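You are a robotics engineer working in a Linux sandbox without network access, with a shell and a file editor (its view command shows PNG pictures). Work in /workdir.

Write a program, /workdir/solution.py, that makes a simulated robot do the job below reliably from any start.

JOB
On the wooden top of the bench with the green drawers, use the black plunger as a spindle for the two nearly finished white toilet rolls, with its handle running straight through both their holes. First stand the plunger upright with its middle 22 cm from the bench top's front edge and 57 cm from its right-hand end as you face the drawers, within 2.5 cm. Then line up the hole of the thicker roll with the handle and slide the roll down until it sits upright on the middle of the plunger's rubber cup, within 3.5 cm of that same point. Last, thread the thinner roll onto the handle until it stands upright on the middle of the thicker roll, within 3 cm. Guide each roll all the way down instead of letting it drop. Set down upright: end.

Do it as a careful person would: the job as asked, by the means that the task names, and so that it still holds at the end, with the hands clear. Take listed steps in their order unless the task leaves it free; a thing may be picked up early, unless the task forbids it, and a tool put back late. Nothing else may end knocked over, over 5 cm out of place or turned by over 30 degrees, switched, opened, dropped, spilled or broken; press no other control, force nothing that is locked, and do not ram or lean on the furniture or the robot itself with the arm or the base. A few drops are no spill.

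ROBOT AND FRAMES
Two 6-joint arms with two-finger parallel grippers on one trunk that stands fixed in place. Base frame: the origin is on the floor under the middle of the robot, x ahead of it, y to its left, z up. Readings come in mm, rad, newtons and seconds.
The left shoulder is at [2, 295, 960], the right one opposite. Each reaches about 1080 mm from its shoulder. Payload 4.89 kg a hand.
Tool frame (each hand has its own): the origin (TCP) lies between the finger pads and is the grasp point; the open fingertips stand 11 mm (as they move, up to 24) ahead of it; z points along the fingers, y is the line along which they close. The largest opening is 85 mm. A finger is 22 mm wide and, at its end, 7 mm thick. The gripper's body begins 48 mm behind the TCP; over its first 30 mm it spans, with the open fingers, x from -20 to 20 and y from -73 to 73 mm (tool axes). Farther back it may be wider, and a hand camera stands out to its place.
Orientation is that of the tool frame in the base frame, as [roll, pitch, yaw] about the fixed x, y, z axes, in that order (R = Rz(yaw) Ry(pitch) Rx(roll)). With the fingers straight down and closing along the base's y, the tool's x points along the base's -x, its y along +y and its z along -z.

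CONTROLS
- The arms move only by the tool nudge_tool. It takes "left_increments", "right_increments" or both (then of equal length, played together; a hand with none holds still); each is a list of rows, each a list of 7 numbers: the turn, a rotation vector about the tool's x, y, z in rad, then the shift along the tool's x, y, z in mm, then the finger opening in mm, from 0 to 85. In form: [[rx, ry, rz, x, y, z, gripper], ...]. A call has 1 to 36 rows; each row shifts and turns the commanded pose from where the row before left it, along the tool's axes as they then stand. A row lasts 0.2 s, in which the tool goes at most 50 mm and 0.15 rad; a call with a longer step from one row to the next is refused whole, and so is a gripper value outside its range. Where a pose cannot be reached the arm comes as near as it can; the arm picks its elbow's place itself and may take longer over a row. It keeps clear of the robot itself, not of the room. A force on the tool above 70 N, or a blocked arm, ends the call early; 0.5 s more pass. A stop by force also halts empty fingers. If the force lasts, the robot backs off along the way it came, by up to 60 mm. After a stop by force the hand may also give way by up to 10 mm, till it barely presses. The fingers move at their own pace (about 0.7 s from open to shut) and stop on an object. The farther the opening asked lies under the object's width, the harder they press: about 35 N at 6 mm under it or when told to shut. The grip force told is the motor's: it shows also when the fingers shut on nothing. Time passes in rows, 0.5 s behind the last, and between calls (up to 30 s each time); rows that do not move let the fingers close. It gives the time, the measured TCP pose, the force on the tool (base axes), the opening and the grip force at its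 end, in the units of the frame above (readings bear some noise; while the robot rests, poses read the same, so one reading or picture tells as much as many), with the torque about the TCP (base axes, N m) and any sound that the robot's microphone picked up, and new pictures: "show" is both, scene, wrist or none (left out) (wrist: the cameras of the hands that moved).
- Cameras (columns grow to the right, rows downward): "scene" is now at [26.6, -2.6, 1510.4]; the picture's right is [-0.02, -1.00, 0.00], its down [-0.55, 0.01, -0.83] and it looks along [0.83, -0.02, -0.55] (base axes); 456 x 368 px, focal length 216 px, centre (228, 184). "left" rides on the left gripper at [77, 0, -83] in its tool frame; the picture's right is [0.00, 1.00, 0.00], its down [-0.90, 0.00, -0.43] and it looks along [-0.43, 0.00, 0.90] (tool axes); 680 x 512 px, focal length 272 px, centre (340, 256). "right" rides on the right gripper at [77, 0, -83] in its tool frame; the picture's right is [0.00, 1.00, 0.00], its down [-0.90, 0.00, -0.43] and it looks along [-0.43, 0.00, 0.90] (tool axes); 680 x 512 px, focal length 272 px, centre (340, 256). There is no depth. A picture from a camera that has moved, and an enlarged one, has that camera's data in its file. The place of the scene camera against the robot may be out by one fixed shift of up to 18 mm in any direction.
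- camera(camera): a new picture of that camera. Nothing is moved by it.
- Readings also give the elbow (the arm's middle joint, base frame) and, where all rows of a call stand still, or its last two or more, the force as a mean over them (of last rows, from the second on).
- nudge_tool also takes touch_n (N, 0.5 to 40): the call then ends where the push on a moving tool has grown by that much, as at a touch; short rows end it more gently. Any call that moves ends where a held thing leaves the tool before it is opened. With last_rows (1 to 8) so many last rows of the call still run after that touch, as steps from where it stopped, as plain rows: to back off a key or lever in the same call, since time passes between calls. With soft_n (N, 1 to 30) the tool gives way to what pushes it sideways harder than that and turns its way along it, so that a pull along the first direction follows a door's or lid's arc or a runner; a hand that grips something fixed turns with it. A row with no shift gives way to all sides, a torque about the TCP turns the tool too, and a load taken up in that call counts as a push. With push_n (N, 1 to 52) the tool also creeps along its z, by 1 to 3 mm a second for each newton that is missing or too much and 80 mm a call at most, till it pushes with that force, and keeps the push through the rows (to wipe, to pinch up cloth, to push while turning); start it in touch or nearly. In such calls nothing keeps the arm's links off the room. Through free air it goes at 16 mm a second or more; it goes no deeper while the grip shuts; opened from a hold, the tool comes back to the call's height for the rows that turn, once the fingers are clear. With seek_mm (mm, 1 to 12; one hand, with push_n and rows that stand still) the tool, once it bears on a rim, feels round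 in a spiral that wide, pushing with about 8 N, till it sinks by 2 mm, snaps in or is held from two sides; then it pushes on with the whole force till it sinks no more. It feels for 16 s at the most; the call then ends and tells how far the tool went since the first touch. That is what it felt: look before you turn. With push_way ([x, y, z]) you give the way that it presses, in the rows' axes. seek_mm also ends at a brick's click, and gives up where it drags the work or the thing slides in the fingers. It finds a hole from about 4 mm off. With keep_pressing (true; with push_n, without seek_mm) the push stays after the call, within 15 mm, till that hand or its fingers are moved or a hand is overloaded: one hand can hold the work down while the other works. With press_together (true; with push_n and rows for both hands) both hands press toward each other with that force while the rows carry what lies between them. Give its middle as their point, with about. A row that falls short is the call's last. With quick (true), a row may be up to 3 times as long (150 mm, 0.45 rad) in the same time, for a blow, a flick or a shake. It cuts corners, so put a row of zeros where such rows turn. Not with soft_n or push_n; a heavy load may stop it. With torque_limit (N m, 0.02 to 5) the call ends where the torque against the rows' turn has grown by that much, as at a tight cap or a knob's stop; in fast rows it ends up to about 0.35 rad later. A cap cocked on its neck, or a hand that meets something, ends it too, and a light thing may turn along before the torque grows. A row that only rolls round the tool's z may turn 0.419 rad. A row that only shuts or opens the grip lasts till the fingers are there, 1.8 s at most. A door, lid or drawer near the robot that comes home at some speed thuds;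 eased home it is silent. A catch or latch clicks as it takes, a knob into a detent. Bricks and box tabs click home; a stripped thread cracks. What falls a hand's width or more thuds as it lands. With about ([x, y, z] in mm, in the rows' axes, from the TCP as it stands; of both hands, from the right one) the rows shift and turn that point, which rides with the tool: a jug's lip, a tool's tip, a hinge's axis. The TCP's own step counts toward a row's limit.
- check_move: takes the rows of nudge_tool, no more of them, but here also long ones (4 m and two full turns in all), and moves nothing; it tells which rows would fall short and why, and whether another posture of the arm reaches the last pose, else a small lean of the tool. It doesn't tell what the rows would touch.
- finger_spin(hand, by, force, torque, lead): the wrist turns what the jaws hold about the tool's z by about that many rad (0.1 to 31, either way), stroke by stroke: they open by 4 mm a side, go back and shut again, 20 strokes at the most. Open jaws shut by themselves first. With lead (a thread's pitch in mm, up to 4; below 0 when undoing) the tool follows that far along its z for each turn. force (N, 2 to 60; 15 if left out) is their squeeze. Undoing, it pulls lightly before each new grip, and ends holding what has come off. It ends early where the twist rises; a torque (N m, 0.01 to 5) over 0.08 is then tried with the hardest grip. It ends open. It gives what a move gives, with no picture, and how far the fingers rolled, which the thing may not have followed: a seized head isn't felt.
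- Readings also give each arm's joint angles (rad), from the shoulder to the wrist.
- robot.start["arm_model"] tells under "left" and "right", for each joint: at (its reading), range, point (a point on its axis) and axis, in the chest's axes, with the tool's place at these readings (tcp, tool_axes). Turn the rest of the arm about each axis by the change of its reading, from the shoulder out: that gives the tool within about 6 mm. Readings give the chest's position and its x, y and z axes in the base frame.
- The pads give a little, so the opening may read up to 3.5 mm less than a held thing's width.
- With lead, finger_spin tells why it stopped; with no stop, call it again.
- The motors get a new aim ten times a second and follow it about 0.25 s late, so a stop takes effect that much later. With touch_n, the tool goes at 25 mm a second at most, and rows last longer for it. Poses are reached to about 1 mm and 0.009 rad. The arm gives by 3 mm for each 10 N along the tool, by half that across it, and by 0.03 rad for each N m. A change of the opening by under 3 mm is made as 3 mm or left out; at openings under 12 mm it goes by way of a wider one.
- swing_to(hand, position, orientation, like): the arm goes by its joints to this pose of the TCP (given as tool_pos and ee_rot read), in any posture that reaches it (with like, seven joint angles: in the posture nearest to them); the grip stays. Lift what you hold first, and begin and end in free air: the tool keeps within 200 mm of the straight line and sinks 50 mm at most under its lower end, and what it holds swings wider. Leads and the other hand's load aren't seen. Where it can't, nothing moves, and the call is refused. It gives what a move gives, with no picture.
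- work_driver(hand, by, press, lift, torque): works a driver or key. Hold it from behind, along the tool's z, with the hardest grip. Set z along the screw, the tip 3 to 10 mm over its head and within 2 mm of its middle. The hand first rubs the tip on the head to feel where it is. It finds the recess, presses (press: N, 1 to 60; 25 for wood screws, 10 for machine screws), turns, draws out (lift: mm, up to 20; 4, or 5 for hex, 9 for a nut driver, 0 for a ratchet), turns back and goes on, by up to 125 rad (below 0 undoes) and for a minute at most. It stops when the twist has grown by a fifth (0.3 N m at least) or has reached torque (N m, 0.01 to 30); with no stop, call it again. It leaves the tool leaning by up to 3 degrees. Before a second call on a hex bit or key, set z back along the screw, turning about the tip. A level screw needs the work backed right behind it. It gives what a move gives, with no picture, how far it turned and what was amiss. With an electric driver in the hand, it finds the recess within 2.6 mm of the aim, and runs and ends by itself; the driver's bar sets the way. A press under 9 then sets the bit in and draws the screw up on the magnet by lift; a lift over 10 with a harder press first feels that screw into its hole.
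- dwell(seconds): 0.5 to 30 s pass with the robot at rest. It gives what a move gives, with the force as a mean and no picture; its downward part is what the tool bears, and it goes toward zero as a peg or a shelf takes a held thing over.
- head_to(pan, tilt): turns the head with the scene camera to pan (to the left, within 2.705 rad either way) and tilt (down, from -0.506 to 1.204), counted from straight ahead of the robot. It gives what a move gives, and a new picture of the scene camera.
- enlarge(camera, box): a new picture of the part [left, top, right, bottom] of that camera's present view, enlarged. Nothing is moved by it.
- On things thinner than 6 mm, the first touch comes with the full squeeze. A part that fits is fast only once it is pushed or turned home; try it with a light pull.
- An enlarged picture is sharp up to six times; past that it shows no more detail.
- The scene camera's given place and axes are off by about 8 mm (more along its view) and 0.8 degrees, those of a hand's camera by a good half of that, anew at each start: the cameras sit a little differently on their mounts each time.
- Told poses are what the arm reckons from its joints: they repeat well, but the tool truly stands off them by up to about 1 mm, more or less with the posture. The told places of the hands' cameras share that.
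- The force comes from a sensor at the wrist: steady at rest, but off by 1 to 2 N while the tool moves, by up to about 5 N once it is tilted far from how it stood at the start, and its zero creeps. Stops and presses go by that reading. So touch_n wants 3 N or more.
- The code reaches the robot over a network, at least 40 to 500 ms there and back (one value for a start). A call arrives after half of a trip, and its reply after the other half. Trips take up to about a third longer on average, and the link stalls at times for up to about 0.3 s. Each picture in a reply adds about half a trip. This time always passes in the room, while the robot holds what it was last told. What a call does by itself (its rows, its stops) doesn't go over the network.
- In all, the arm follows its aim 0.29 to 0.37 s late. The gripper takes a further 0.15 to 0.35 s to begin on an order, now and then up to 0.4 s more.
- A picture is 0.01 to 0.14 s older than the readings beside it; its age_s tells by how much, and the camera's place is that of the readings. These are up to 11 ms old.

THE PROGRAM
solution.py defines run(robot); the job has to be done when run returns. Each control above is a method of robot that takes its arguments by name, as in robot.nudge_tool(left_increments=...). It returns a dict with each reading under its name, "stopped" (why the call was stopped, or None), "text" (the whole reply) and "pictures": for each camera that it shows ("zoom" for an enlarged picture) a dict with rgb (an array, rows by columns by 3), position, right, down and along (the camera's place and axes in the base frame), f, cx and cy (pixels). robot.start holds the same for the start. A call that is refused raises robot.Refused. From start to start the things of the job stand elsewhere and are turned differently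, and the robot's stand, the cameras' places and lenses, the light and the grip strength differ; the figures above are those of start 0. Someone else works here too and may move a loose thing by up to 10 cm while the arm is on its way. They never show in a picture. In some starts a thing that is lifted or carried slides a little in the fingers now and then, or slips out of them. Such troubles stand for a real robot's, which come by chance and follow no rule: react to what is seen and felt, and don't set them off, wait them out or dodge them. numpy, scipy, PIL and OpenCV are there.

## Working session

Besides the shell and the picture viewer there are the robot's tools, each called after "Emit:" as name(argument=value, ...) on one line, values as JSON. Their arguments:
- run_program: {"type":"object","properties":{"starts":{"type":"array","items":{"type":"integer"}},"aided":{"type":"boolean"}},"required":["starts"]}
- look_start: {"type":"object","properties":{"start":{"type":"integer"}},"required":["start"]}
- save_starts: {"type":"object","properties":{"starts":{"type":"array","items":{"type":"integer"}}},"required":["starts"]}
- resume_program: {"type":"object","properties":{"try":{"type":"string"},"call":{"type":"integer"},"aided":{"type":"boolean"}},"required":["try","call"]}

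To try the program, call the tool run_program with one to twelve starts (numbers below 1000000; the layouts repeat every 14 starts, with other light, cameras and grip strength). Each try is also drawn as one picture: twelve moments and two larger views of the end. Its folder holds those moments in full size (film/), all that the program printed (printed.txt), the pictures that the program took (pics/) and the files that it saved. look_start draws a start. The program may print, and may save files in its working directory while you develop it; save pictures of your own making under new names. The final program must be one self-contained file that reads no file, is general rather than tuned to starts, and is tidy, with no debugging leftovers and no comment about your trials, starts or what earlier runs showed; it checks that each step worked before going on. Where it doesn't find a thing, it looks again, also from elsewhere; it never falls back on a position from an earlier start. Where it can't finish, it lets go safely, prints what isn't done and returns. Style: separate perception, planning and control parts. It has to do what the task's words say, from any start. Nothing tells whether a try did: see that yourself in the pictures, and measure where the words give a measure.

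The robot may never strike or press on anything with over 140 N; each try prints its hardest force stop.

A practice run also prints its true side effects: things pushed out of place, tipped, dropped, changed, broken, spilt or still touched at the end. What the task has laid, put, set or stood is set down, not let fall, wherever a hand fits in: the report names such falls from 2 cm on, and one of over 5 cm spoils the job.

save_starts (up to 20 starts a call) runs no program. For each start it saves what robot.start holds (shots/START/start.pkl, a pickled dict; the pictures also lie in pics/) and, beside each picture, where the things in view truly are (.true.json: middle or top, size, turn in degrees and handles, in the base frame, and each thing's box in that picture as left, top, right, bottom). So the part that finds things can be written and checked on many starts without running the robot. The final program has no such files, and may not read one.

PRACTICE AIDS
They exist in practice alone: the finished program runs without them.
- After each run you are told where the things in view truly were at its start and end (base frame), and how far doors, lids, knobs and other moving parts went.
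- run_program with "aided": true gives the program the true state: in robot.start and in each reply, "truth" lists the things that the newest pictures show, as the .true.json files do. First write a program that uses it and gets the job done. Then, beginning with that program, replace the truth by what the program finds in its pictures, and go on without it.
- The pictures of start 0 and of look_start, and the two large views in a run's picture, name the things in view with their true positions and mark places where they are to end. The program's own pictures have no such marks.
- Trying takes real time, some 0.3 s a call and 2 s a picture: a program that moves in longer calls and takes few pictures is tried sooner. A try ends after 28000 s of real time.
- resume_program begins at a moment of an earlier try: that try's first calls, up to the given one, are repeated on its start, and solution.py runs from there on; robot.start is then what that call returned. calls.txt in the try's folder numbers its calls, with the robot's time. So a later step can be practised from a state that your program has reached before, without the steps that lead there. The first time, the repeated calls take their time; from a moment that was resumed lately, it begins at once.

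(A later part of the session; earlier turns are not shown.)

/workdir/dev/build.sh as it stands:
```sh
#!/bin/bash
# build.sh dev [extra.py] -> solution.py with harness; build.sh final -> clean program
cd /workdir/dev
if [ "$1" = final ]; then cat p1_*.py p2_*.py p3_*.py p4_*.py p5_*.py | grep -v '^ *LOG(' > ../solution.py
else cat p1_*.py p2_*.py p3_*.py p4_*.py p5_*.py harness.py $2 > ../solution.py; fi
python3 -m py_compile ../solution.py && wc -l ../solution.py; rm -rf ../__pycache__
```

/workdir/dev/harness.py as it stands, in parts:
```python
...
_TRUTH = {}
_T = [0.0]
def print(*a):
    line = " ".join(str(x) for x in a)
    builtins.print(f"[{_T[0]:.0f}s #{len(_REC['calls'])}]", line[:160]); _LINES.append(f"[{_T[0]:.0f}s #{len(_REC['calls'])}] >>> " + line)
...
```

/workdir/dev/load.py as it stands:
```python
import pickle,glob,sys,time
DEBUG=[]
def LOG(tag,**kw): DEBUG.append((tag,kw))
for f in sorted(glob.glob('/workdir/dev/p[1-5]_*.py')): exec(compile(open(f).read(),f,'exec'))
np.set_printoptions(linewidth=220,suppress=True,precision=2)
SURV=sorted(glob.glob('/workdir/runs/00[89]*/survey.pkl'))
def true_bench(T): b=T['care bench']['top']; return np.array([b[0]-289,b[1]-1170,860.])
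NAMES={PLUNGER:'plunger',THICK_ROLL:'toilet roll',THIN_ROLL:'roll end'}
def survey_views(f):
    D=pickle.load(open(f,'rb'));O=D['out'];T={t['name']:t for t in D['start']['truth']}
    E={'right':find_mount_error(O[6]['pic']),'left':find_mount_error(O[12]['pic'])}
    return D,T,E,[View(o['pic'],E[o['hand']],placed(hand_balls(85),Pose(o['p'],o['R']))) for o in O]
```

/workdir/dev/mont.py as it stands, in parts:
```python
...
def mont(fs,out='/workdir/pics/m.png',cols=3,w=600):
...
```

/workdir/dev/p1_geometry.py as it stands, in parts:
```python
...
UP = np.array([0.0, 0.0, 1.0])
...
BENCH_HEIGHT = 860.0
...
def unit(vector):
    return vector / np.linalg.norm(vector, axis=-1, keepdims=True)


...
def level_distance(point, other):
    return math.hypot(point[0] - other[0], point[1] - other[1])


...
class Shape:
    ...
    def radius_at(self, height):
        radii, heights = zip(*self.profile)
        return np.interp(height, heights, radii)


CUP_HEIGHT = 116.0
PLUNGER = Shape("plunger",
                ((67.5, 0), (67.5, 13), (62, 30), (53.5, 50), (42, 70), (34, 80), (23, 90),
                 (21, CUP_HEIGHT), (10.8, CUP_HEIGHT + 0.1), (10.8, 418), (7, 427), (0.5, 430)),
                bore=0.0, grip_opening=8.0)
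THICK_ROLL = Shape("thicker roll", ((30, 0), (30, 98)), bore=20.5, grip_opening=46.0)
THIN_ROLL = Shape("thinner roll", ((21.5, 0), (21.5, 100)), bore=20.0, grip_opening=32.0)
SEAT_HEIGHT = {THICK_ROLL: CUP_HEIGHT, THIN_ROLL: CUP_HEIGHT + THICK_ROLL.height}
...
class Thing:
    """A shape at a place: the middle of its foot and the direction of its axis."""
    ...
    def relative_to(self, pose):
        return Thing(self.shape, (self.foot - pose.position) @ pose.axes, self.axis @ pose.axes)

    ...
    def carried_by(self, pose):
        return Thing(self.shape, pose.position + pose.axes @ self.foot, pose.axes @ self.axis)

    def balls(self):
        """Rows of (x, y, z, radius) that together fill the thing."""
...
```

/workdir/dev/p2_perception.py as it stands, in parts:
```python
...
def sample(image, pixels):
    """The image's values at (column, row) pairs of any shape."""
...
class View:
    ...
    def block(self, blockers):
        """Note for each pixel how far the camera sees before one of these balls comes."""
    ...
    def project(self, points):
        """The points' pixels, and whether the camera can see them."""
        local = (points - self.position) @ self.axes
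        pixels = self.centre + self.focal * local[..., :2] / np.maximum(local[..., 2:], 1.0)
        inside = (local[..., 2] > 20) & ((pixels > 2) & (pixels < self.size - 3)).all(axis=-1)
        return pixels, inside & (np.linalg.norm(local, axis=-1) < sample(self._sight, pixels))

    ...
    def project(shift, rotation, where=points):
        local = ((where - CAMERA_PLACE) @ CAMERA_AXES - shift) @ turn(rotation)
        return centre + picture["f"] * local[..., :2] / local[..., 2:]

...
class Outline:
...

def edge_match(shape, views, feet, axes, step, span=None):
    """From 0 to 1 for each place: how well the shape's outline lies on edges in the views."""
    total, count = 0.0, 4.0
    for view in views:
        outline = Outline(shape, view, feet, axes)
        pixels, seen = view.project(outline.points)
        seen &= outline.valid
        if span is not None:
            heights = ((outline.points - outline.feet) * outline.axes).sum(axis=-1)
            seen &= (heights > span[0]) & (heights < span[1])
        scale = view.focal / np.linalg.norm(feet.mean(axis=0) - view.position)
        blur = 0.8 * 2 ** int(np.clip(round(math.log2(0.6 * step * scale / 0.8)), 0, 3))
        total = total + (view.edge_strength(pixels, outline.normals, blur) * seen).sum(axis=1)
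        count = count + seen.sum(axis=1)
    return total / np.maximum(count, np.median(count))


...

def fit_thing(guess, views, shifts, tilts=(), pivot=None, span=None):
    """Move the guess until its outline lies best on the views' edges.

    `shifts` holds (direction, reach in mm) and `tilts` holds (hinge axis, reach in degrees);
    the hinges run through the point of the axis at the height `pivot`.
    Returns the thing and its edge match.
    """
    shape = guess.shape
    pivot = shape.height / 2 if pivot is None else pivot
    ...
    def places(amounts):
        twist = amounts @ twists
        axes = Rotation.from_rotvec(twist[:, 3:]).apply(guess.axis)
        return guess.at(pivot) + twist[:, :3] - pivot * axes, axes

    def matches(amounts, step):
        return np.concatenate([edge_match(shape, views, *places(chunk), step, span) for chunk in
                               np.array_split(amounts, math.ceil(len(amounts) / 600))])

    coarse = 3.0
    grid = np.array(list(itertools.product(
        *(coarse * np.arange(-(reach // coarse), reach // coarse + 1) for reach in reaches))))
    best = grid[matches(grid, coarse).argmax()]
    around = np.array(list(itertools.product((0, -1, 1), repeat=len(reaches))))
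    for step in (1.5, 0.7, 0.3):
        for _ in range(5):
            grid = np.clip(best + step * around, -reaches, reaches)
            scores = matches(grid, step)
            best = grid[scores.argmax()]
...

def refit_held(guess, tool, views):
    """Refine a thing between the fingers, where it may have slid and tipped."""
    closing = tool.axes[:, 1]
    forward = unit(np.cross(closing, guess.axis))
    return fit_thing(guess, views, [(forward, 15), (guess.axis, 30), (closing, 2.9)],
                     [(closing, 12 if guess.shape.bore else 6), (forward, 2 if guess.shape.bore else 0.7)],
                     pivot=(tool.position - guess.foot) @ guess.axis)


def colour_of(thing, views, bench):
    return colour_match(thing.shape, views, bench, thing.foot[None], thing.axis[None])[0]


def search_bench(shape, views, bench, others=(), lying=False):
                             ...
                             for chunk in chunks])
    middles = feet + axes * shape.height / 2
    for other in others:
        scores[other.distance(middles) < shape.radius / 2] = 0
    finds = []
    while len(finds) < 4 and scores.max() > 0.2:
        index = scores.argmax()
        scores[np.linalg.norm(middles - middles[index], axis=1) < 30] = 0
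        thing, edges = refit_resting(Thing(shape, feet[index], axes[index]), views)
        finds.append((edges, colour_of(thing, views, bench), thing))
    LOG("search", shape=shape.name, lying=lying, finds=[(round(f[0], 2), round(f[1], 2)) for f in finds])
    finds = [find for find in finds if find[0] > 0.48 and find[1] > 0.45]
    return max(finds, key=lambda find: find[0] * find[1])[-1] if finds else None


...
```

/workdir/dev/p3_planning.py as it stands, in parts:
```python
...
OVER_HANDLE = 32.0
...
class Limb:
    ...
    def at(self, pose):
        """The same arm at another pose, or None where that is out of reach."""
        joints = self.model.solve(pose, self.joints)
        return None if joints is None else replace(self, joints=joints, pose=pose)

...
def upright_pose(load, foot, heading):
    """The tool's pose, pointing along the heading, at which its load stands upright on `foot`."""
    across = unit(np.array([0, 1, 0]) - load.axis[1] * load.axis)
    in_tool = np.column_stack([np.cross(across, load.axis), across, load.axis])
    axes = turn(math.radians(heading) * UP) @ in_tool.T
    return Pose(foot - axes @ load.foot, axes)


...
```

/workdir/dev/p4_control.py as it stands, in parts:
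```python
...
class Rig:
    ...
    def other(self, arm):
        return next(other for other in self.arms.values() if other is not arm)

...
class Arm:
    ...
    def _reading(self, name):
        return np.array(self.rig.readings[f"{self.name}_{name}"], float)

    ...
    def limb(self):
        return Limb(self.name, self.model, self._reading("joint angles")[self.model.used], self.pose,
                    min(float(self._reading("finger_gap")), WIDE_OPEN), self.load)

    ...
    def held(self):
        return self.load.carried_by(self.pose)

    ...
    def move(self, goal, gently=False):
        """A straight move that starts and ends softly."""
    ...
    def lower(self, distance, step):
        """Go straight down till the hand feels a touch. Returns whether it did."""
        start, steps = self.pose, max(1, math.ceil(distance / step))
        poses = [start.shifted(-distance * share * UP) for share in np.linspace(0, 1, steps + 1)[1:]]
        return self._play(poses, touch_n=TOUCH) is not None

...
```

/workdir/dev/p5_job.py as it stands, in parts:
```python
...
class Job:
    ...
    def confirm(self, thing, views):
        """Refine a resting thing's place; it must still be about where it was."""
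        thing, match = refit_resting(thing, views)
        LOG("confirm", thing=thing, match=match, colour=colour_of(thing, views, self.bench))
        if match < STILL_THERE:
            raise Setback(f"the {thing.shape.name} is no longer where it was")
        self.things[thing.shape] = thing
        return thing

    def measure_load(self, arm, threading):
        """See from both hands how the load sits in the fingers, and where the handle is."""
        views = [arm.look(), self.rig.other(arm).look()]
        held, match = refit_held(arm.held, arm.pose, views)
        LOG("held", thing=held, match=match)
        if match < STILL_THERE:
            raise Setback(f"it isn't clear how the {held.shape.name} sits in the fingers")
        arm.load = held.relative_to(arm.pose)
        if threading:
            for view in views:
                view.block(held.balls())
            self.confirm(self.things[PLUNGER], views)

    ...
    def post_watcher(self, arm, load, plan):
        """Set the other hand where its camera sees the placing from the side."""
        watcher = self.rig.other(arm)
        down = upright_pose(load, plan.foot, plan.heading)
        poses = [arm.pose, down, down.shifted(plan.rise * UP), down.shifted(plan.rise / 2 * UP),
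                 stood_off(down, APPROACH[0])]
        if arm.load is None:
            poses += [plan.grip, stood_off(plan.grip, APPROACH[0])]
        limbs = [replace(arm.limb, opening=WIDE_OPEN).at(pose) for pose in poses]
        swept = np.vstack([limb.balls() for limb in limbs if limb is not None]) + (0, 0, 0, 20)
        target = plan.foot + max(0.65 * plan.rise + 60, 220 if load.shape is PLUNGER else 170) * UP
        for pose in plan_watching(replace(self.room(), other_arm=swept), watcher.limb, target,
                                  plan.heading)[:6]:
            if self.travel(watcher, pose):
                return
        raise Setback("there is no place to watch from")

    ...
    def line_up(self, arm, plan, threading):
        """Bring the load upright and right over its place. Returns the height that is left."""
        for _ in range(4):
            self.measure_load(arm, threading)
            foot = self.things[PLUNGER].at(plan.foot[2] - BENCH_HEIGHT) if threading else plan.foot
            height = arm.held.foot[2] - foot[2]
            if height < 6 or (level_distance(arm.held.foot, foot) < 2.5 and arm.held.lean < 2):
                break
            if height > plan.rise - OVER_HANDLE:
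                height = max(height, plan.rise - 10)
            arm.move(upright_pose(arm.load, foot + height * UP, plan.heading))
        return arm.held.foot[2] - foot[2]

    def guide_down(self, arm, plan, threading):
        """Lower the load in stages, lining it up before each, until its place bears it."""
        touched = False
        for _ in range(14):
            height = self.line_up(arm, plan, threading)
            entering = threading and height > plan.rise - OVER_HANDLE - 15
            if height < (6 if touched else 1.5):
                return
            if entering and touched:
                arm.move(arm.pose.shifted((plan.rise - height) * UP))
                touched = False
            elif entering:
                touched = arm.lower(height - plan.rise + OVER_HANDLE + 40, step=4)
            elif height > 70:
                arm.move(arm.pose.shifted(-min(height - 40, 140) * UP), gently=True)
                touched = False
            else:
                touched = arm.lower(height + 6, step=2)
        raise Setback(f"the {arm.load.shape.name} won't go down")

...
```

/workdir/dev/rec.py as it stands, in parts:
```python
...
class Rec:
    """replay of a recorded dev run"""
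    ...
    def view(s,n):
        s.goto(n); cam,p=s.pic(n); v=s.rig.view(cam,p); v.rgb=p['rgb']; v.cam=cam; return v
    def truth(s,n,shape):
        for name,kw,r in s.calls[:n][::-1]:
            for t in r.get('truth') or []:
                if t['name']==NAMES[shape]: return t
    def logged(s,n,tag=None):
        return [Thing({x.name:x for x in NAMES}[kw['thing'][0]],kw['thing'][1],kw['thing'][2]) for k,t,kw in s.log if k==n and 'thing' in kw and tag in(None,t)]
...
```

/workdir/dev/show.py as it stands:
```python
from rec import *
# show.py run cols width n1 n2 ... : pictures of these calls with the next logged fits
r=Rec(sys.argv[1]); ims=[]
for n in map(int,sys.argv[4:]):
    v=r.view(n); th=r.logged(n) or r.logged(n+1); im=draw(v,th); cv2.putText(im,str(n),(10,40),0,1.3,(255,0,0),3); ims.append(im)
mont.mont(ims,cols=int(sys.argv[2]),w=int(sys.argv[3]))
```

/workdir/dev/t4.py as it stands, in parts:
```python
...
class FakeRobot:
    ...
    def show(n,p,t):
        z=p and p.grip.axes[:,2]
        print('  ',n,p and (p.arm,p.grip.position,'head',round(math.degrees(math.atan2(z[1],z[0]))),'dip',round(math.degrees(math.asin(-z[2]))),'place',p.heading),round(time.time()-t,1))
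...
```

View /workdir/pics/m.png

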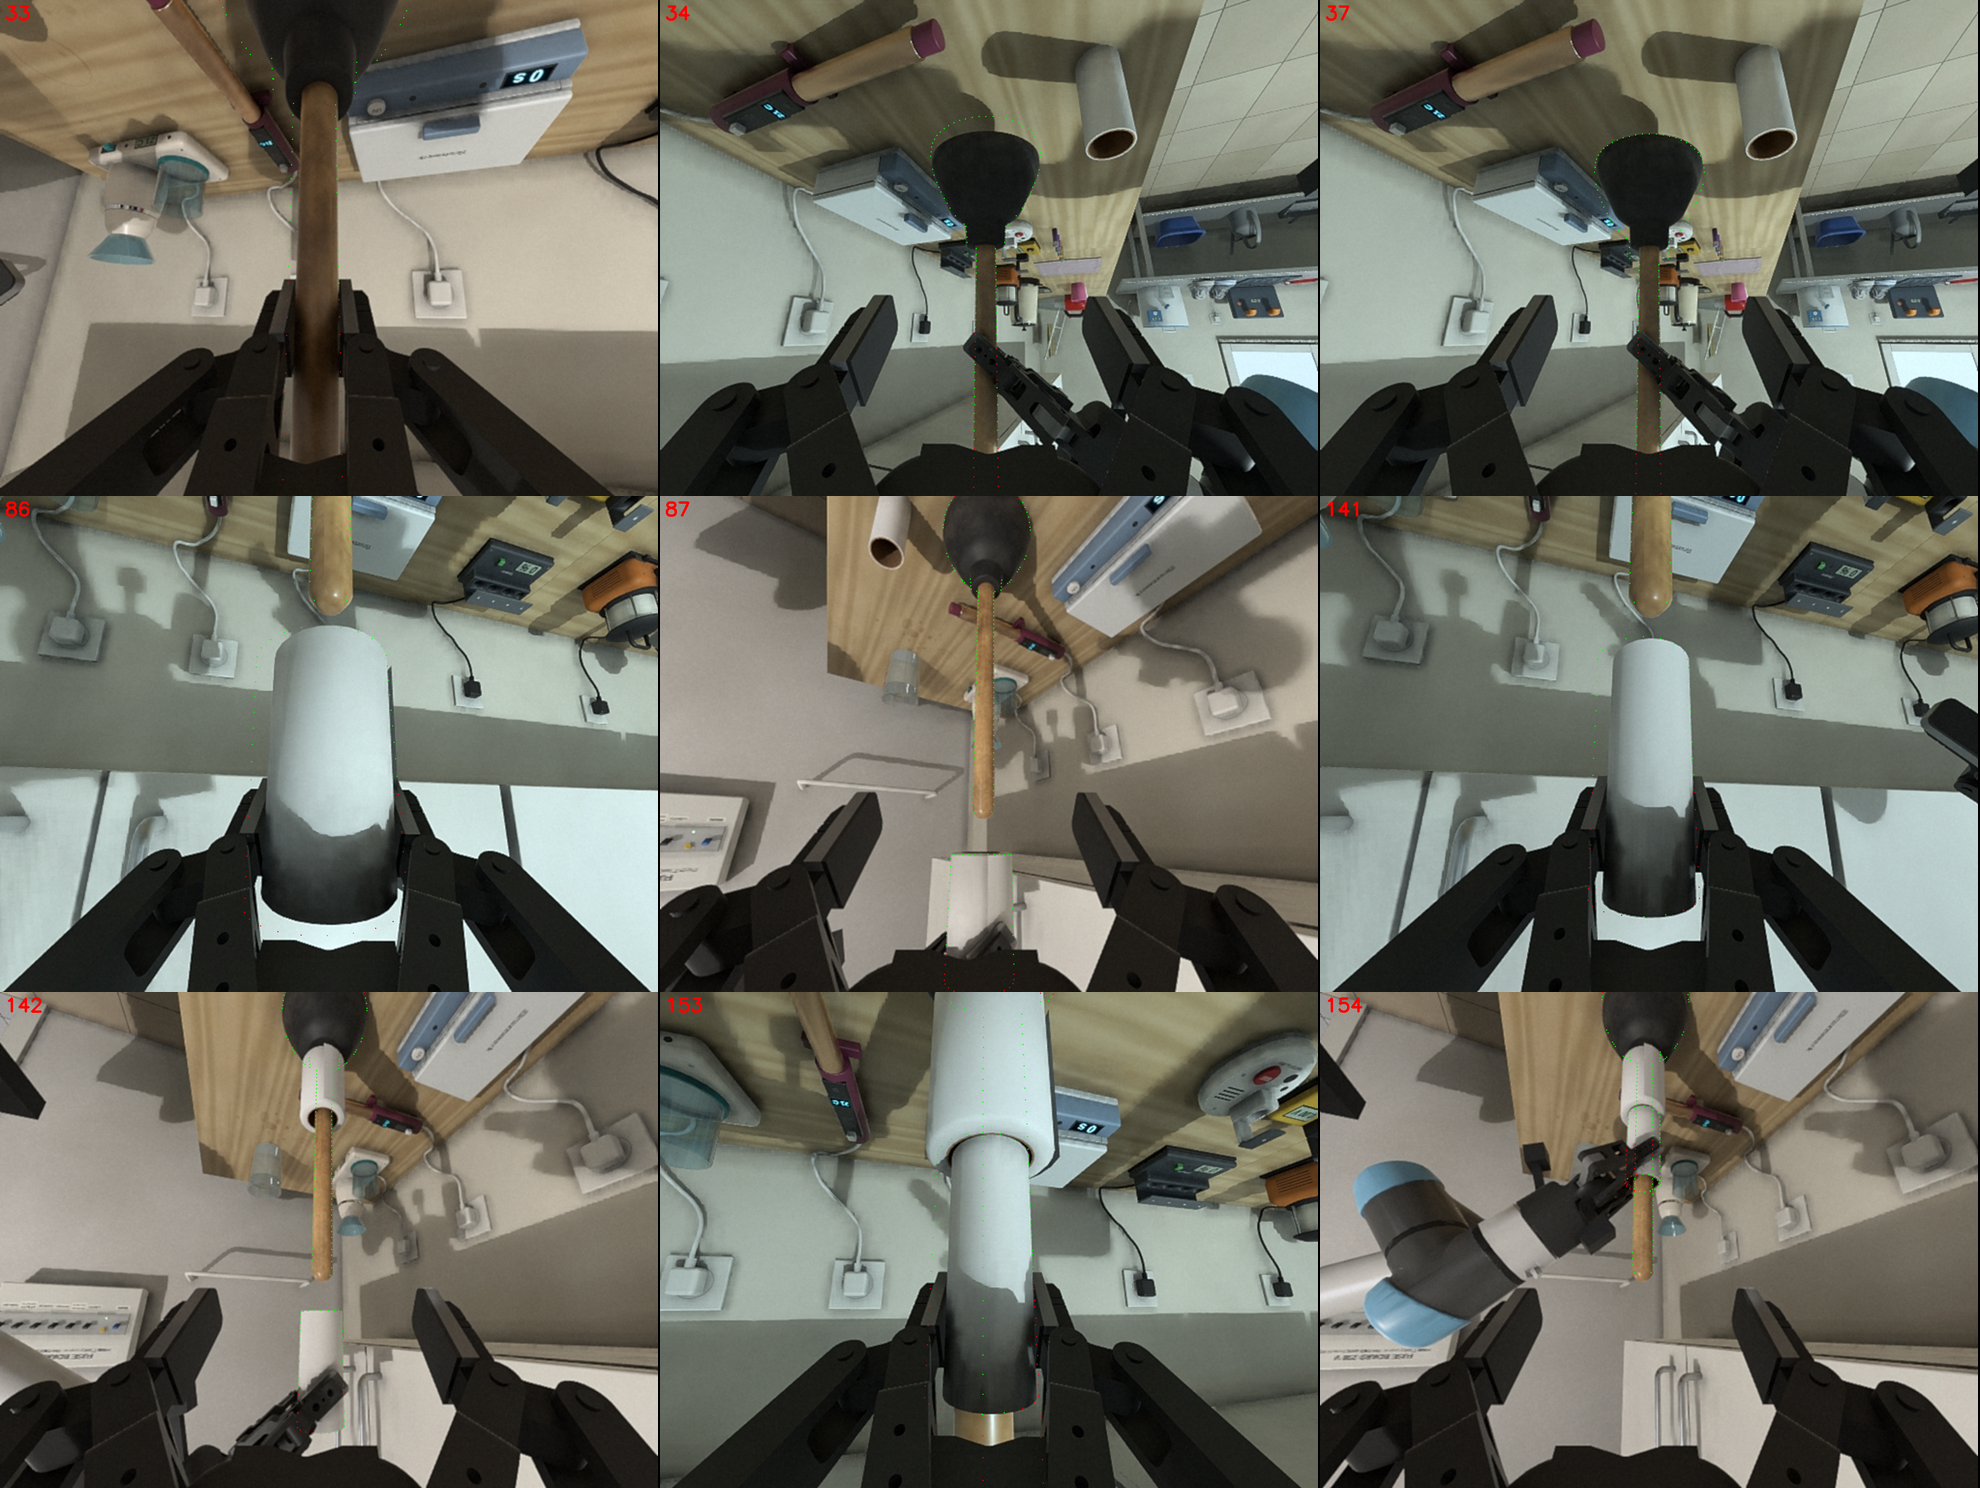

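```bash
cd /workdir/dev; cat > t5.py <<'E'
from rec import *
r=Rec('010_start0')
def offsets(v,th,heights,reach=5):
    out=[]
    for h in heights:
        c=th.at(h); d=c-v.position; side=unit(np.cross(th.axis,d)); R=th.shape.radius_at(h); row=[]
        for sg in(-1,1):
            ts=np.arange(-reach,reach,0.1); pts=c+sg*side*(R+ts)[:,None]
            px,seen=v.project(pts)
            if not seen[len(ts)//2]: row.append(np.nan); continue
            g=sample(cv2.GaussianBlur(v.colour,(0,0),0.8),px); k=4
            gr=np.linalg.norm(g[2*k:]-g[:-2*k],axis=1); e=R+ts[k:-k][gr.argmax()]
            D=np.linalg.norm(d[:2]); row.append(e*D/math.hypot(D,e))
        out.append((h,(row[0]+row[1])/2,(row[1]-row[0])/2))
    return ' '.join(f'{h:.0f}:{a:.1f}/{b:+.1f}' for h,a,b in out if np.isfinite(a))
def true(n,sh):
    t=r.truth(n,sh); return Thing(sh,np.array(t['centre'])-sh.height/2*UP,UP)
for n in(21,25,29,33,34,82,86,87,90): v=r.view(n); print(n,v.cam,'plunger',offsets(v,true(n,PLUNGER),(10,30,50,70,100,110,130,160,190,220,250,300,350,380,400,410),3))
for n in(71,75,79,86,87,95,96,104,105): v=r.view(n); print(n,v.cam,'thick',r.rig.arms['right']._reading('finger_gap'),offsets(v,true(n,THICK_ROLL),(5,15,25,35,45,55,90),6))
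for n in(127,131,135,141,142,147,148,150,151): v=r.view(n); print(n,v.cam,'thin',r.rig.arms['right']._reading('finger_gap'),offsets(v,true(n,THIN_ROLL),(5,15,25,35,45,55,90),6))
E
python3 t5.py
```

```text
21 left plunger 70:41.3/+0.0 100:21.1/+0.0 110:21.8/+0.0 130:12.3/+0.1 160:10.7/+0.9 190:11.2/+0.2 220:11.3/-1.6 250:9.8/-1.6 300:11.0/-0.0 350:11.4/+0.1 380:11.7/+0.2 400:11.8/+0.3 410:11.8/+0.1
25 left plunger 70:41.0/+0.2 100:21.4/+0.1 110:21.8/+0.2 130:11.6/+0.2 160:11.6/+0.3 190:11.3/+0.1 220:11.4/+0.4 250:11.1/+0.3 300:11.3/+0.5 350:11.7/+0.3
29 left plunger 50:47.8/+0.1 70:40.2/+0.2 100:21.7/+0.1 110:21.8/+0.2 130:10.9/+0.1 160:11.1/+0.3 190:11.2/+0.2 220:11.1/+0.3 250:10.9/+0.1
33 left plunger 50:49.7/-0.5 70:39.2/+1.9 100:20.4/-1.1 110:20.3/+1.7 130:10.4/+0.3 160:10.1/-1.9 190:8.8/-0.3
34 right plunger 10:65.7/+1.2 30:60.9/-1.2 50:50.4/+0.3 70:41.7/+0.3 100:22.4/+1.1 110:22.1/-0.1 130:10.8/+1.0 160:11.5/+1.0 190:10.7/+0.4 300:11.1/+0.5
82 left plunger 10:64.5/-1.3 30:59.9/+0.7 50:51.9/-1.5 70:43.4/-0.6 100:23.5/+0.1 110:22.4/+0.1 130:10.4/-1.7 160:10.2/-1.4 190:10.9/+0.1 220:9.9/+1.2 250:11.1/+0.2 300:11.0/+0.3 350:11.3/+0.3 380:11.0/+0.1 400:11.3/-0.1 410:11.3/+0.1
86 right plunger 380:11.3/+0.8 400:11.7/+0.6 410:11.5/+0.7
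87 left plunger 10:65.2/-0.5 30:59.1/+0.4 50:51.9/-1.7 70:43.6/-0.3 100:21.7/+2.1 110:22.5/+0.2 130:10.4/-1.8 160:9.9/-1.3 190:10.9/+0.3 220:10.0/+1.3 250:11.1/+0.3 300:11.0/+0.3 350:10.8/+0.3 380:11.0/+0.1 400:11.3/-0.1 410:11.2/+0.0
90 left plunger 10:64.6/-1.2 30:59.8/+0.7 50:51.8/-0.1 70:43.9/-0.1 100:21.8/+2.2 110:22.5/+0.2 130:10.2/-1.9 160:11.3/+0.0 190:10.8/+0.3 220:10.0/+1.3 250:11.0/+0.1 300:10.9/+0.1 350:11.1/+0.3 380:11.2/+0.2 400:11.4/-0.1 410:11.2/+0.0
71 right thick 85.1 5:29.9/+0.3 15:30.4/+0.2 25:30.1/+0.3 35:30.2/-0.1 45:30.3/+0.3 55:30.1/+0.4 90:30.2/+0.1
75 right thick 85.1 5:31.3/+1.5 15:31.2/+1.3 25:30.3/+0.0 35:30.2/+0.3 45:30.1/+0.2 55:30.2/+0.3 90:31.1/+1.5
79 right thick 85.1 5:31.1/+1.2 15:31.1/+1.1 25:30.1/+0.1 35:31.0/+0.9 45:30.1/+0.2 55:30.1/+0.1 90:30.9/+1.1
86 right thick 49.8 5:25.9/+1.0 15:26.8/+1.6 25:26.2/+0.6 35:26.2/+0.9 45:26.1/+0.9
87 left thick 49.8 5:30.3/-0.1 15:30.0/+0.0 25:31.4/+3.0 35:31.4/+2.5 45:29.6/+0.5 55:31.5/+2.0
95 right thick 49.8 5:25.7/+1.2 15:25.8/+1.0 25:25.9/+0.8 35:25.2/+1.4 45:26.0/+0.6
96 left thick 49.8 5:30.3/+0.5 15:29.9/+0.6 25:30.0/+0.3 35:30.1/-0.1 45:30.3/-0.3 55:27.2/-2.9
104 right thick 49.8 5:26.3/+0.7 15:28.2/-1.3 25:29.9/-3.2 35:26.1/+0.5 45:26.3/+0.4
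105 left thick 49.8 5:32.1/-3.1 15:29.8/-1.0 25:31.0/-0.9 35:27.4/-1.4
127 right thin 85.1 5:21.4/+0.4 15:21.7/+0.0 25:21.5/+0.1 35:21.6/+0.5 45:21.9/+0.3 55:22.5/-0.5 90:22.0/+0.2
131 right thin 85.1 5:21.6/+0.5 15:21.6/+0.3 25:21.5/+0.3 35:21.7/+0.4 45:21.6/+0.4 55:21.9/+0.4 90:21.7/+0.3
135 right thin 85.1 5:21.5/+0.4 15:21.5/+0.3 25:21.5/+0.3 35:21.5/+0.3 45:21.5/+0.4 55:21.6/+0.3 90:21.1/+0.3
141 right thin 36.1 5:18.2/+0.2 15:18.3/+0.3 25:17.2/+1.4 35:18.6/+0.2 45:18.4/+0.1
142 left thin 36.1 5:21.7/+0.2 15:21.9/-0.1 25:21.8/+0.0 35:21.4/+0.0 45:24.5/+2.4 55:18.8/-2.9
147 right thin 36.1 5:18.5/+1.3 15:18.2/+1.2 25:18.3/+1.1 35:18.4/+0.9 45:18.4/+0.6
148 left thin 36.1 5:21.6/-1.0 15:21.7/-0.5 25:21.9/-1.0 35:21.6/-0.8 45:21.5/-0.8 55:21.2/-1.8
150 right thin 36.1 5:18.1/+1.7 15:22.6/-2.9 25:18.4/+1.3 35:18.1/+1.3 45:18.1/+1.1
151 left thin 36.1 5:21.7/-0.2 15:21.4/-0.4 25:21.5/-0.6 35:19.0/-3.1 45:19.6/-2.5
```

```bash
cd /workdir/dev
python3 - <<'E'
s=open('p1_geometry.py').read()
s=s.replace('''((67.5, 0), (67.5, 13), (62, 30), (53.5, 50), (42, 70), (34, 80), (23, 90),
                 (21, CUP_HEIGHT), (10.8, CUP_HEIGHT + 0.1), (10.8, 418), (7, 427), (0.5, 430)),''','''((67, 0), (66, 13), (60.5, 30), (52, 50), (41.5, 70), (33.5, 80), (23, 90),
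                 (21.7, CUP_HEIGHT), (11.2, CUP_HEIGHT + 0.1), (11.2, 418), (7, 427), (0.5, 430)),''')
open('p1_geometry.py','w').write(s)

s=open('p2_perception.py').read()
s=s.replace('''def edge_match(shape, views, feet, axes, step, span=None):
    """From 0 to 1 for each place: how well the shape's outline lies on edges in the views."""
''','''def edge_match(shape, views, feet, axes, step, covered=False, squash=np.eye(3)):
    """From 0 to 1 for each place: how well the shape's outline lies on edges in the views.

    `covered` leaves out the part of the handle that rolls may hide; `squash` flattens the shape.
    """
''')
s=s.replace('''        pixels, seen = view.project(outline.points)
        seen &= outline.valid
        if span is not None:
            heights = ((outline.points - outline.feet) * outline.axes).sum(axis=-1)
            seen &= (heights > span[0]) & (heights < span[1])
''','''        offsets = outline.points - outline.feet
        pixels, seen = view.project(outline.feet + offsets @ squash)
        seen &= outline.valid
        if covered:
            heights = (offsets * outline.axes).sum(axis=-1)
            seen &= (heights < CUP_HEIGHT) | (heights > SEAT_HEIGHT[THIN_ROLL] + THIN_ROLL.height)
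''')
s=s.replace("def fit_thing(guess, views, shifts, tilts=(), pivot=None, span=None):","def fit_thing(guess, views, shifts, tilts=(), pivot=None, **looks):")
s=s.replace("*places(chunk), step, span) for chunk in","*places(chunk), step, **looks) for chunk in")
old=s[s.index("    coarse = 3.0\n"):s.index("def refit_held")]
new='''    def climb(best, step):
        around = np.array(list(itertools.product((0, -step, step), repeat=len(reaches))))
        for _ in range(5):
            grid = np.clip(best + around, -reaches, reaches)
            index = matches(grid, step).argmax()
            best = grid[index]
            if index == 0:
                break
        return best

    def scan(best, index):
        line = np.tile(best, (int(2 * reaches[index]) + 1, 1))
        line[:, index] = np.linspace(-reaches[index], reaches[index], len(line))
        line = np.vstack([best, line])
        return line[matches(line, 1.0).argmax()]

    coarse = 3.0
    grid = np.array(list(itertools.product(
        *(coarse * np.arange(-(reach // coarse), reach // coarse + 1) for reach in reaches))))
    best = climb(climb(grid[matches(grid, coarse).argmax()], 1.5), 0.7)
    for index in range(len(reaches)):
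        best = scan(best, index)
    best = climb(climb(best, 0.7), 0.3)[None]
    feet, axes = places(best)
    return Thing(shape, feet[0], axes[0]), matches(best, 0.3)[0]


def refit_resting(guess, views, covered=False):
    """Refine a thing that stands or lies on something level."""
    shifts = [(direction, 12) for direction in np.eye(3)[:2]]
    return fit_thing(guess, views, shifts, [(UP, 14)] if guess.lean > 45 else [], covered=covered)


'''
s=s.replace(old,new)
old=s[s.index("def refit_held"):s.index("def colour_of")]
new='''def refit_held(load, tool, gap, views):
    """Refine a load between the fingers: they keep it centred, but it may slide, tip and flatten."""
    shape, between = load.shape, np.array([1, 0, 1])
    guess = Thing(shape, load.foot * between, unit(load.axis * between)).carried_by(tool)
    closing = tool.axes[:, 1]
    forward = np.cross(closing, guess.axis)
    flattening = max(0.0, 1 - (gap + 1.2) / (2 * shape.radius)) if shape.bore else 0.0
    tipping = 12 if shape.bore else 6
    return fit_thing(guess, views, [(forward, 15), (guess.axis, 30), (closing, 2.5)],
                     [(closing, tipping), (forward, tipping / 8)],
                     pivot=(tool.position - guess.foot) @ guess.axis,
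                     squash=np.eye(3) - flattening * np.outer(closing, closing))


'''
s=s.replace(old,new)
s=s.replace("refit_resting(Thing(shape, feet[index], axes[index]), views)","refit_resting(Thing(shape, feet[index], axes[index]), views, covered=True)")
open('p2_perception.py','w').write(s)

s=open('p5_job.py').read()
s=s.replace('''        thing, match = refit_resting(thing, views)
''','''        for view, other in itertools.product(views, self.things.values()):
            if other.shape is not thing.shape:
                view.block(other.balls())
        thing, match = refit_resting(thing, views)
''')
s=s.replace("refit_held(arm.held, arm.pose, views)","refit_held(arm.load, arm.pose, arm.limb.opening, views)")
s=s.replace('''        if threading:
            for view in views:''','''        if threading and held.foot[2] > BENCH_HEIGHT + PLUNGER.height - 5:
            for view in views:''')
old=s[s.index("            if height < 6 or (level"):s.index("        return arm.held.foot[2] - foot[2]")]
new='''            miss = level_distance(arm.held.foot, foot)
            if height < 6 or (miss < (2.0 if threading else 4.0) and arm.held.lean < 2):
                break
            if threading and height > plan.rise - OVER_HANDLE:
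                height = max(height, plan.rise - 10)
            arm.move(upright_pose(arm.load, foot + height * UP, plan.heading))
'''
s=s.replace(old,new)
s=s.replace("if height < (6 if touched else 1.5):","if height < (6 if touched else 2):")
s=s.replace("                touched = arm.lower(height + 6, step=2)","""                # The thinner roll can be pressed into the other one's hole with hardly any force.
                beyond = 1.0 if threading and arm.load.shape is THIN_ROLL else 6.0
                touched = arm.lower(height + beyond, step=2)""")
s=s.replace("0.65 * plan.rise + 60","0.7 * plan.rise + 65")
open('p5_job.py','w').write(s)
s=open('harness.py').read()
s=s.replace("_T = [0.0]","_T = [0.0]\nMAX_ROUNDS = 7")
open('harness.py','w').write(s)
E
cat > t6.py <<'E'
from rec import *
# re-run the in-hand fits of a recorded run
r=Rec(sys.argv[1]); prev=None
for n,tag,kw in r.log:
    if tag=='held' and n<int(sys.argv[2]):
        vs=[r.view(n-1),r.view(n)]; arm=r.rig.arms[vs[0].cam]; th=r.logged(n,'held')[0]; t=r.truth(n,th.shape)
        load=th.relative_to(arm.pose); load=Thing(load.shape,load.foot+np.array([3,0,4])+6*load.axis,unit(load.axis+[0.02,0,0.03]))
        t0=time.time(); h,m=refit_held(load,arm.pose,arm.limb.opening,vs)
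        print(n,th.shape.name,h.middle-t['centre'],'lean',round(h.lean,1),t['tilt'],'match',round(m,2),'was',round(kw['match'],2),round(time.time()-t0,1))
E
python3 t6.py 010_start0 210
```

```text
34 plunger [-1.75 -2.34 -1.1 ] lean 0.1 0 match 0.48 was 0.49 1.5
37 plunger [-1.01 -1.81 13.53] lean 1.4 1 match 0.49 was 0.5 0.6
40 plunger [-0.72 -2.12 -1.97] lean 1.5 1 match 0.51 was 0.51 1.3
43 plunger [ 0.35  2.15 -5.01] lean 0.6 0 match 0.52 was 0.5 1.2
46 plunger [ 0.28  2.9  -3.85] lean 0.5 1 match 0.52 was 0.52 0.7
49 plunger [-0.05  2.94  7.08] lean 1.4 2 match 0.52 was 0.52 0.5
52 plunger [0.02 2.81 1.15] lean 1.3 2 match 0.56 was 0.56 1.3
87 thicker roll [ 0.57  1.07 -0.  ] lean 2.6 0 match 0.44 was 0.38 0.3
90 thicker roll [0.28 0.43 0.39] lean 2.9 2 match 0.44 was 0.39 0.4
93 thicker roll [-0.18  0.92  1.7 ] lean 0.6 1 match 0.51 was 0.39 0.4
96 thicker roll [-0.11  0.28 -0.89] lean 1.5 1 match 0.5 was 0.45 0.4
99 thicker roll [-0.89  0.4  -0.85] lean 2.8 1 match 0.55 was 0.47 0.5
102 thicker roll [ 0.08  0.26 -0.59] lean 1.3 1 match 0.53 was 0.46 0.4
105 thicker roll [-0.9   0.15 -0.76] lean 0.9 1 match 0.56 was 0.47 0.4
108 thicker roll [ 0.59  0.9  -0.19] lean 1.2 1 match 0.59 was 0.52 0.3
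142 thinner roll [-0.07 -0.08 -0.73] lean 1.3 0 match 0.53 was 0.46 0.4
145 thinner roll [-0.37  0.6  -0.56] lean 2.1 1 match 0.53 was 0.48 0.4
148 thinner roll [-0.62 -0.02 -0.52] lean 1.8 1 match 0.58 was 0.51 0.4
151 thinner roll [-0.15  0.46 -0.63] lean 2.2 1 match 0.57 was 0.5 0.4
154 thinner roll [-1.29 -0.63 -0.44] lean 0.8 0 match 0.55 was 0.48 0.4
195 thinner roll [-0.9   1.04  0.05] lean 1.2 1 match 0.52 was 0.45 0.3
198 thinner roll [ 0.25  0.01 -0.66] lean 1.8 1 match 0.52 was 0.48 0.4
201 thinner roll [-0.41  0.47  0.26] lean 1.4 1 match 0.57 was 0.48 0.4
204 thinner roll [-0.48  0.2  -0.44] lean 0.7 1 match 0.6 was 0.5 0.3
```

```bash
cd /workdir/dev; cat > t7.py <<'E'
from rec import *
r=Rec('010_start0')
a=r.view(29).rgb;b=r.view(33).rgb;c=r.view(36).rgb;d=r.view(48).rgb
mont.mont([cv2.resize(x[0:400,240:440],None,fx=3,fy=3,interpolation=cv2.INTER_CUBIC) for x in (a,b,c,d)],cols=4,w=1000)
from PIL import Image
Image.fromarray(np.hstack([cv2.resize(x[0:400,250:420],None,fx=2.8,fy=2.8,interpolation=cv2.INTER_CUBIC) for x in (a,b,c,d)])).save('/workdir/pics/m.png')
E
python3 t7.py
```

```text
(no output)
```

View /workdir/pics/m.png

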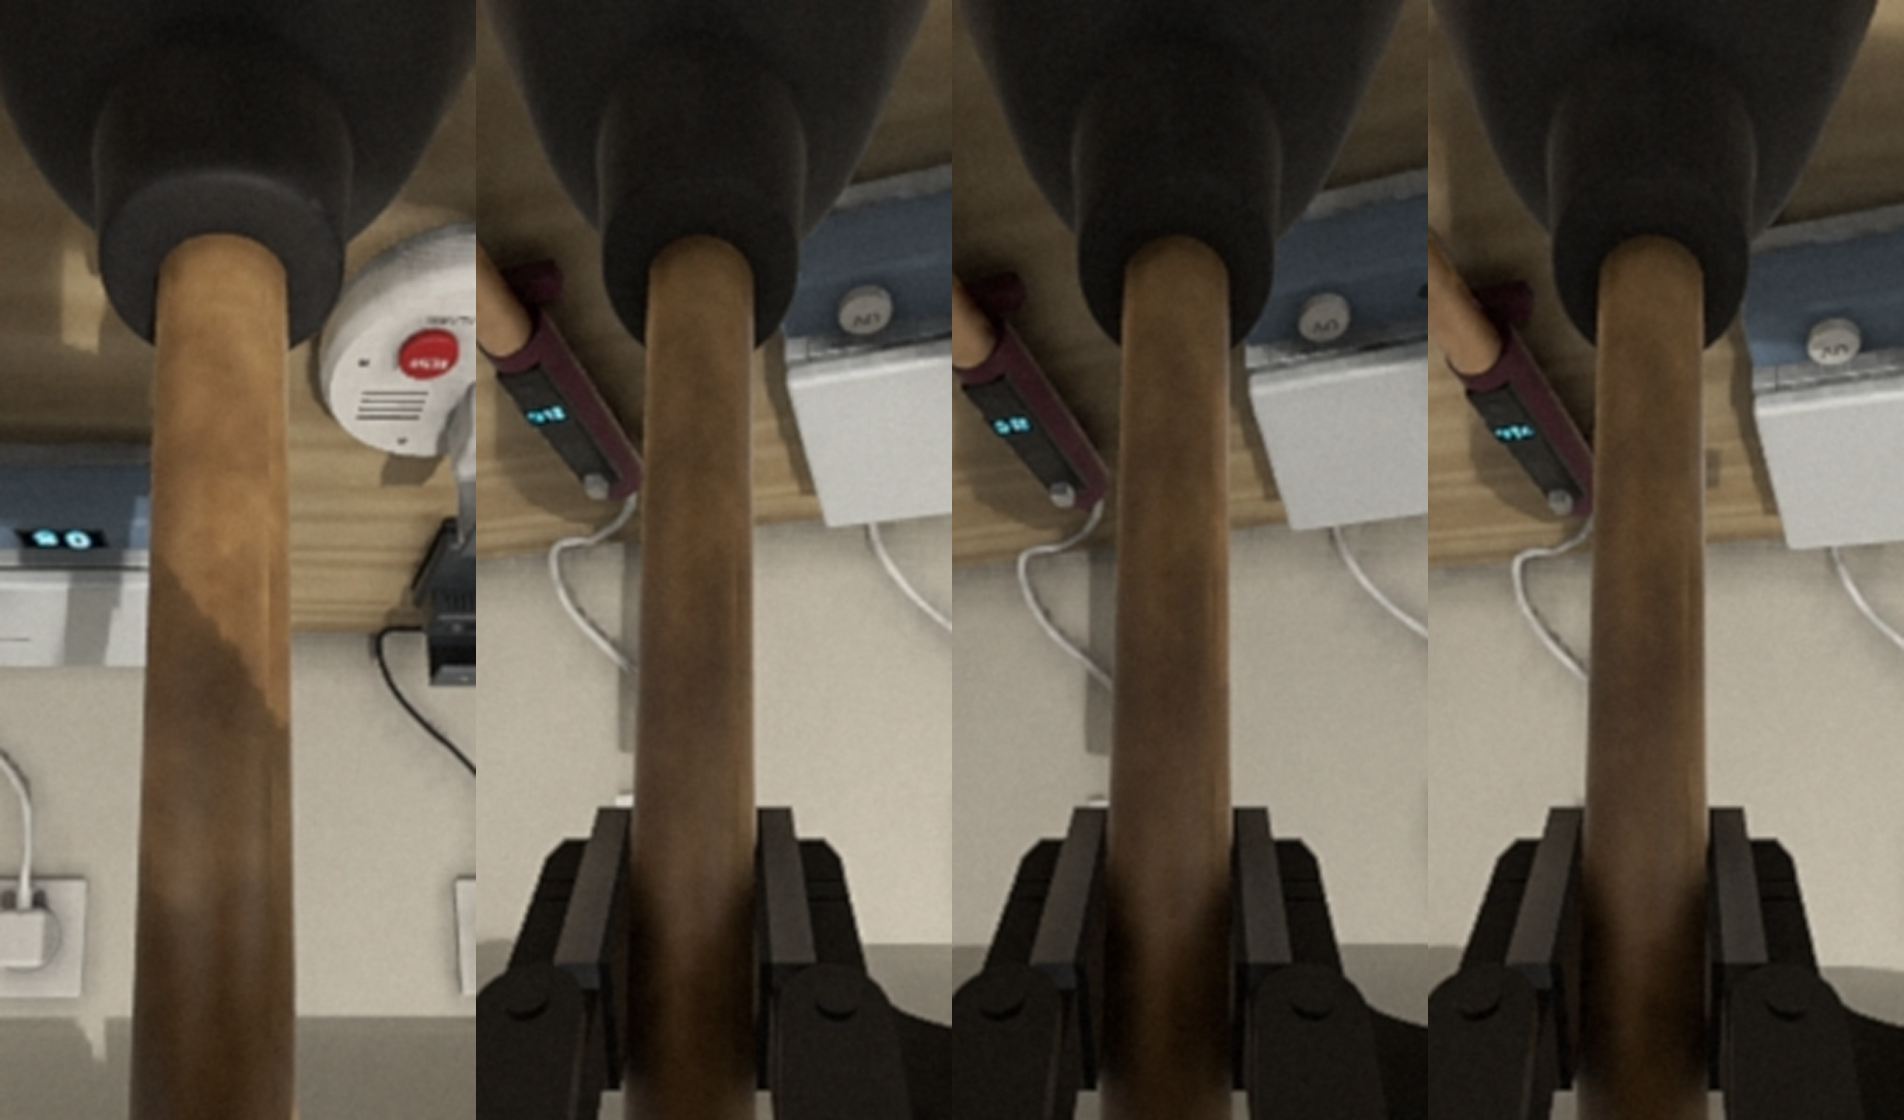

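```bash
cd /workdir/dev; python3 - <<'E'
s=open('p2_perception.py').read()
s=s.replace('''    flattening = max(0.0, 1 - (gap + 1.2) / (2 * shape.radius)) if shape.bore else 0.0
''','''    pivot = (tool.position - guess.foot) @ guess.axis
    flattening = max(0.0, 1 - 1.02 * gap / (2 * shape.radius_at(pivot)))
''').replace('''                     [(closing, tipping), (forward, tipping / 8)],
                     pivot=(tool.position - guess.foot) @ guess.axis,
''','''                     [(closing, tipping), (forward, tipping / 8)], pivot,
''')
open('p2_perception.py','w').write(s)
E
python3 t6.py 010_start0 160; ./build.sh dev
```

```text
34 plunger [-0.73 -0.11  2.08] lean 0.3 0 match 0.66 was 0.49 1.4
37 plunger [-0.3   0.04  1.85] lean 1.0 1 match 0.67 was 0.5 0.6
40 plunger [-0.05  0.33  0.66] lean 1.0 1 match 0.63 was 0.51 1.4
43 plunger [-0.88 -0.27  0.6 ] lean 0.1 0 match 0.63 was 0.5 1.5
46 plunger [-0.39  0.69  1.89] lean 1.3 1 match 0.65 was 0.52 0.7
49 plunger [-0.77  0.53  1.07] lean 2.1 2 match 0.68 was 0.52 0.6
52 plunger [-0.67  0.35 -1.76] lean 2.1 2 match 0.67 was 0.56 1.4
87 thicker roll [0.47 1.16 0.  ] lean 2.9 0 match 0.43 was 0.38 0.4
90 thicker roll [0.67 1.14 0.35] lean 2.2 2 match 0.44 was 0.39 0.4
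93 thicker roll [-0.23  0.85  1.7 ] lean 0.7 1 match 0.5 was 0.39 0.5
96 thicker roll [ 0.15  0.47 -0.59] lean 1.0 1 match 0.49 was 0.45 0.4
99 thicker roll [-0.92  0.39 -0.85] lean 2.8 1 match 0.55 was 0.47 0.4
102 thicker roll [-0.13 -0.22 -0.89] lean 1.7 1 match 0.53 was 0.46 0.4
105 thicker roll [-0.81  0.1  -1.07] lean 1.0 1 match 0.55 was 0.47 0.4
108 thicker roll [ 0.59  0.87 -0.2 ] lean 0.9 1 match 0.58 was 0.52 0.4
142 thinner roll [-0.2   0.29 -0.73] lean 0.9 0 match 0.55 was 0.46 0.4
145 thinner roll [-0.41  0.38 -0.56] lean 2.0 1 match 0.55 was 0.48 0.4
148 thinner roll [-0.77  0.35 -0.52] lean 1.0 1 match 0.6 was 0.51 0.5
151 thinner roll [-0.32  0.61 -0.53] lean 1.9 1 match 0.59 was 0.5 0.5
154 thinner roll [-1.05 -0.23 -0.73] lean 1.3 0 match 0.57 was 0.48 0.5
1503 ../solution.py
```

```bash
cd /workdir/dev; python3 - <<'E'
s=open('p2_perception.py').read()
s=s.replace('''        return np.concatenate([edge_match(shape, views, *places(chunk), step, **looks) for chunk in
                               np.array_split(amounts, math.ceil(len(amounts) / 600))])
''','''        chunks = np.array_split(amounts, math.ceil(len(amounts) / 600))
        edges = [edge_match(shape, views, *places(chunk), step, **looks) for chunk in chunks]
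        tilting = np.minimum(np.abs(amounts[:, len(shifts):]), 5).sum(axis=1)
        return np.concatenate(edges) - 0.004 * tilting
''')
open('p2_perception.py','w').write(s)
s=open('p5_job.py').read()
s=s.replace("and arm.held.lean < 2):","and arm.held.lean < 2.5):")
open('p5_job.py','w').write(s)
E
python3 t6.py 010_start0 110; ./build.sh dev
```

```text
34 plunger [-0.73 -0.11  2.08] lean 0.3 0 match 0.65 was 0.49 1.4
37 plunger [-0.16  0.53  2.06] lean 0.8 1 match 0.66 was 0.5 0.6
40 plunger [0.04 0.21 2.56] lean 0.8 1 match 0.62 was 0.51 1.4
43 plunger [-0.87 -0.11  0.6 ] lean 0.3 0 match 0.62 was 0.5 1.4
46 plunger [-0.31  0.7   1.59] lean 1.2 1 match 0.64 was 0.52 0.6
49 plunger [-0.5   0.45  0.87] lean 2.1 2 match 0.68 was 0.52 0.6
52 plunger [-0.68  0.35 -1.76] lean 2.1 2 match 0.66 was 0.56 1.4
87 thicker roll [-0.85  1.11  2.18] lean 0.6 0 match 0.49 was 0.38 0.3
90 thicker roll [0.87 1.19 0.34] lean 2.3 2 match 0.43 was 0.39 0.4
93 thicker roll [-0.18  0.92  1.7 ] lean 0.6 1 match 0.5 was 0.39 0.3
96 thicker roll [ 0.15  0.47 -0.59] lean 1.0 1 match 0.49 was 0.45 0.3
99 thicker roll [-0.55  0.49 -0.84] lean 2.0 1 match 0.54 was 0.47 0.3
102 thicker roll [ 0.02  0.24 -0.59] lean 1.0 1 match 0.53 was 0.46 0.4
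105 thicker roll [-0.22  0.26 -0.68] lean 1.2 1 match 0.54 was 0.47 0.4
108 thicker roll [ 0.57  0.97 -0.19] lean 0.9 1 match 0.58 was 0.52 0.3
1505 ../solution.py
```

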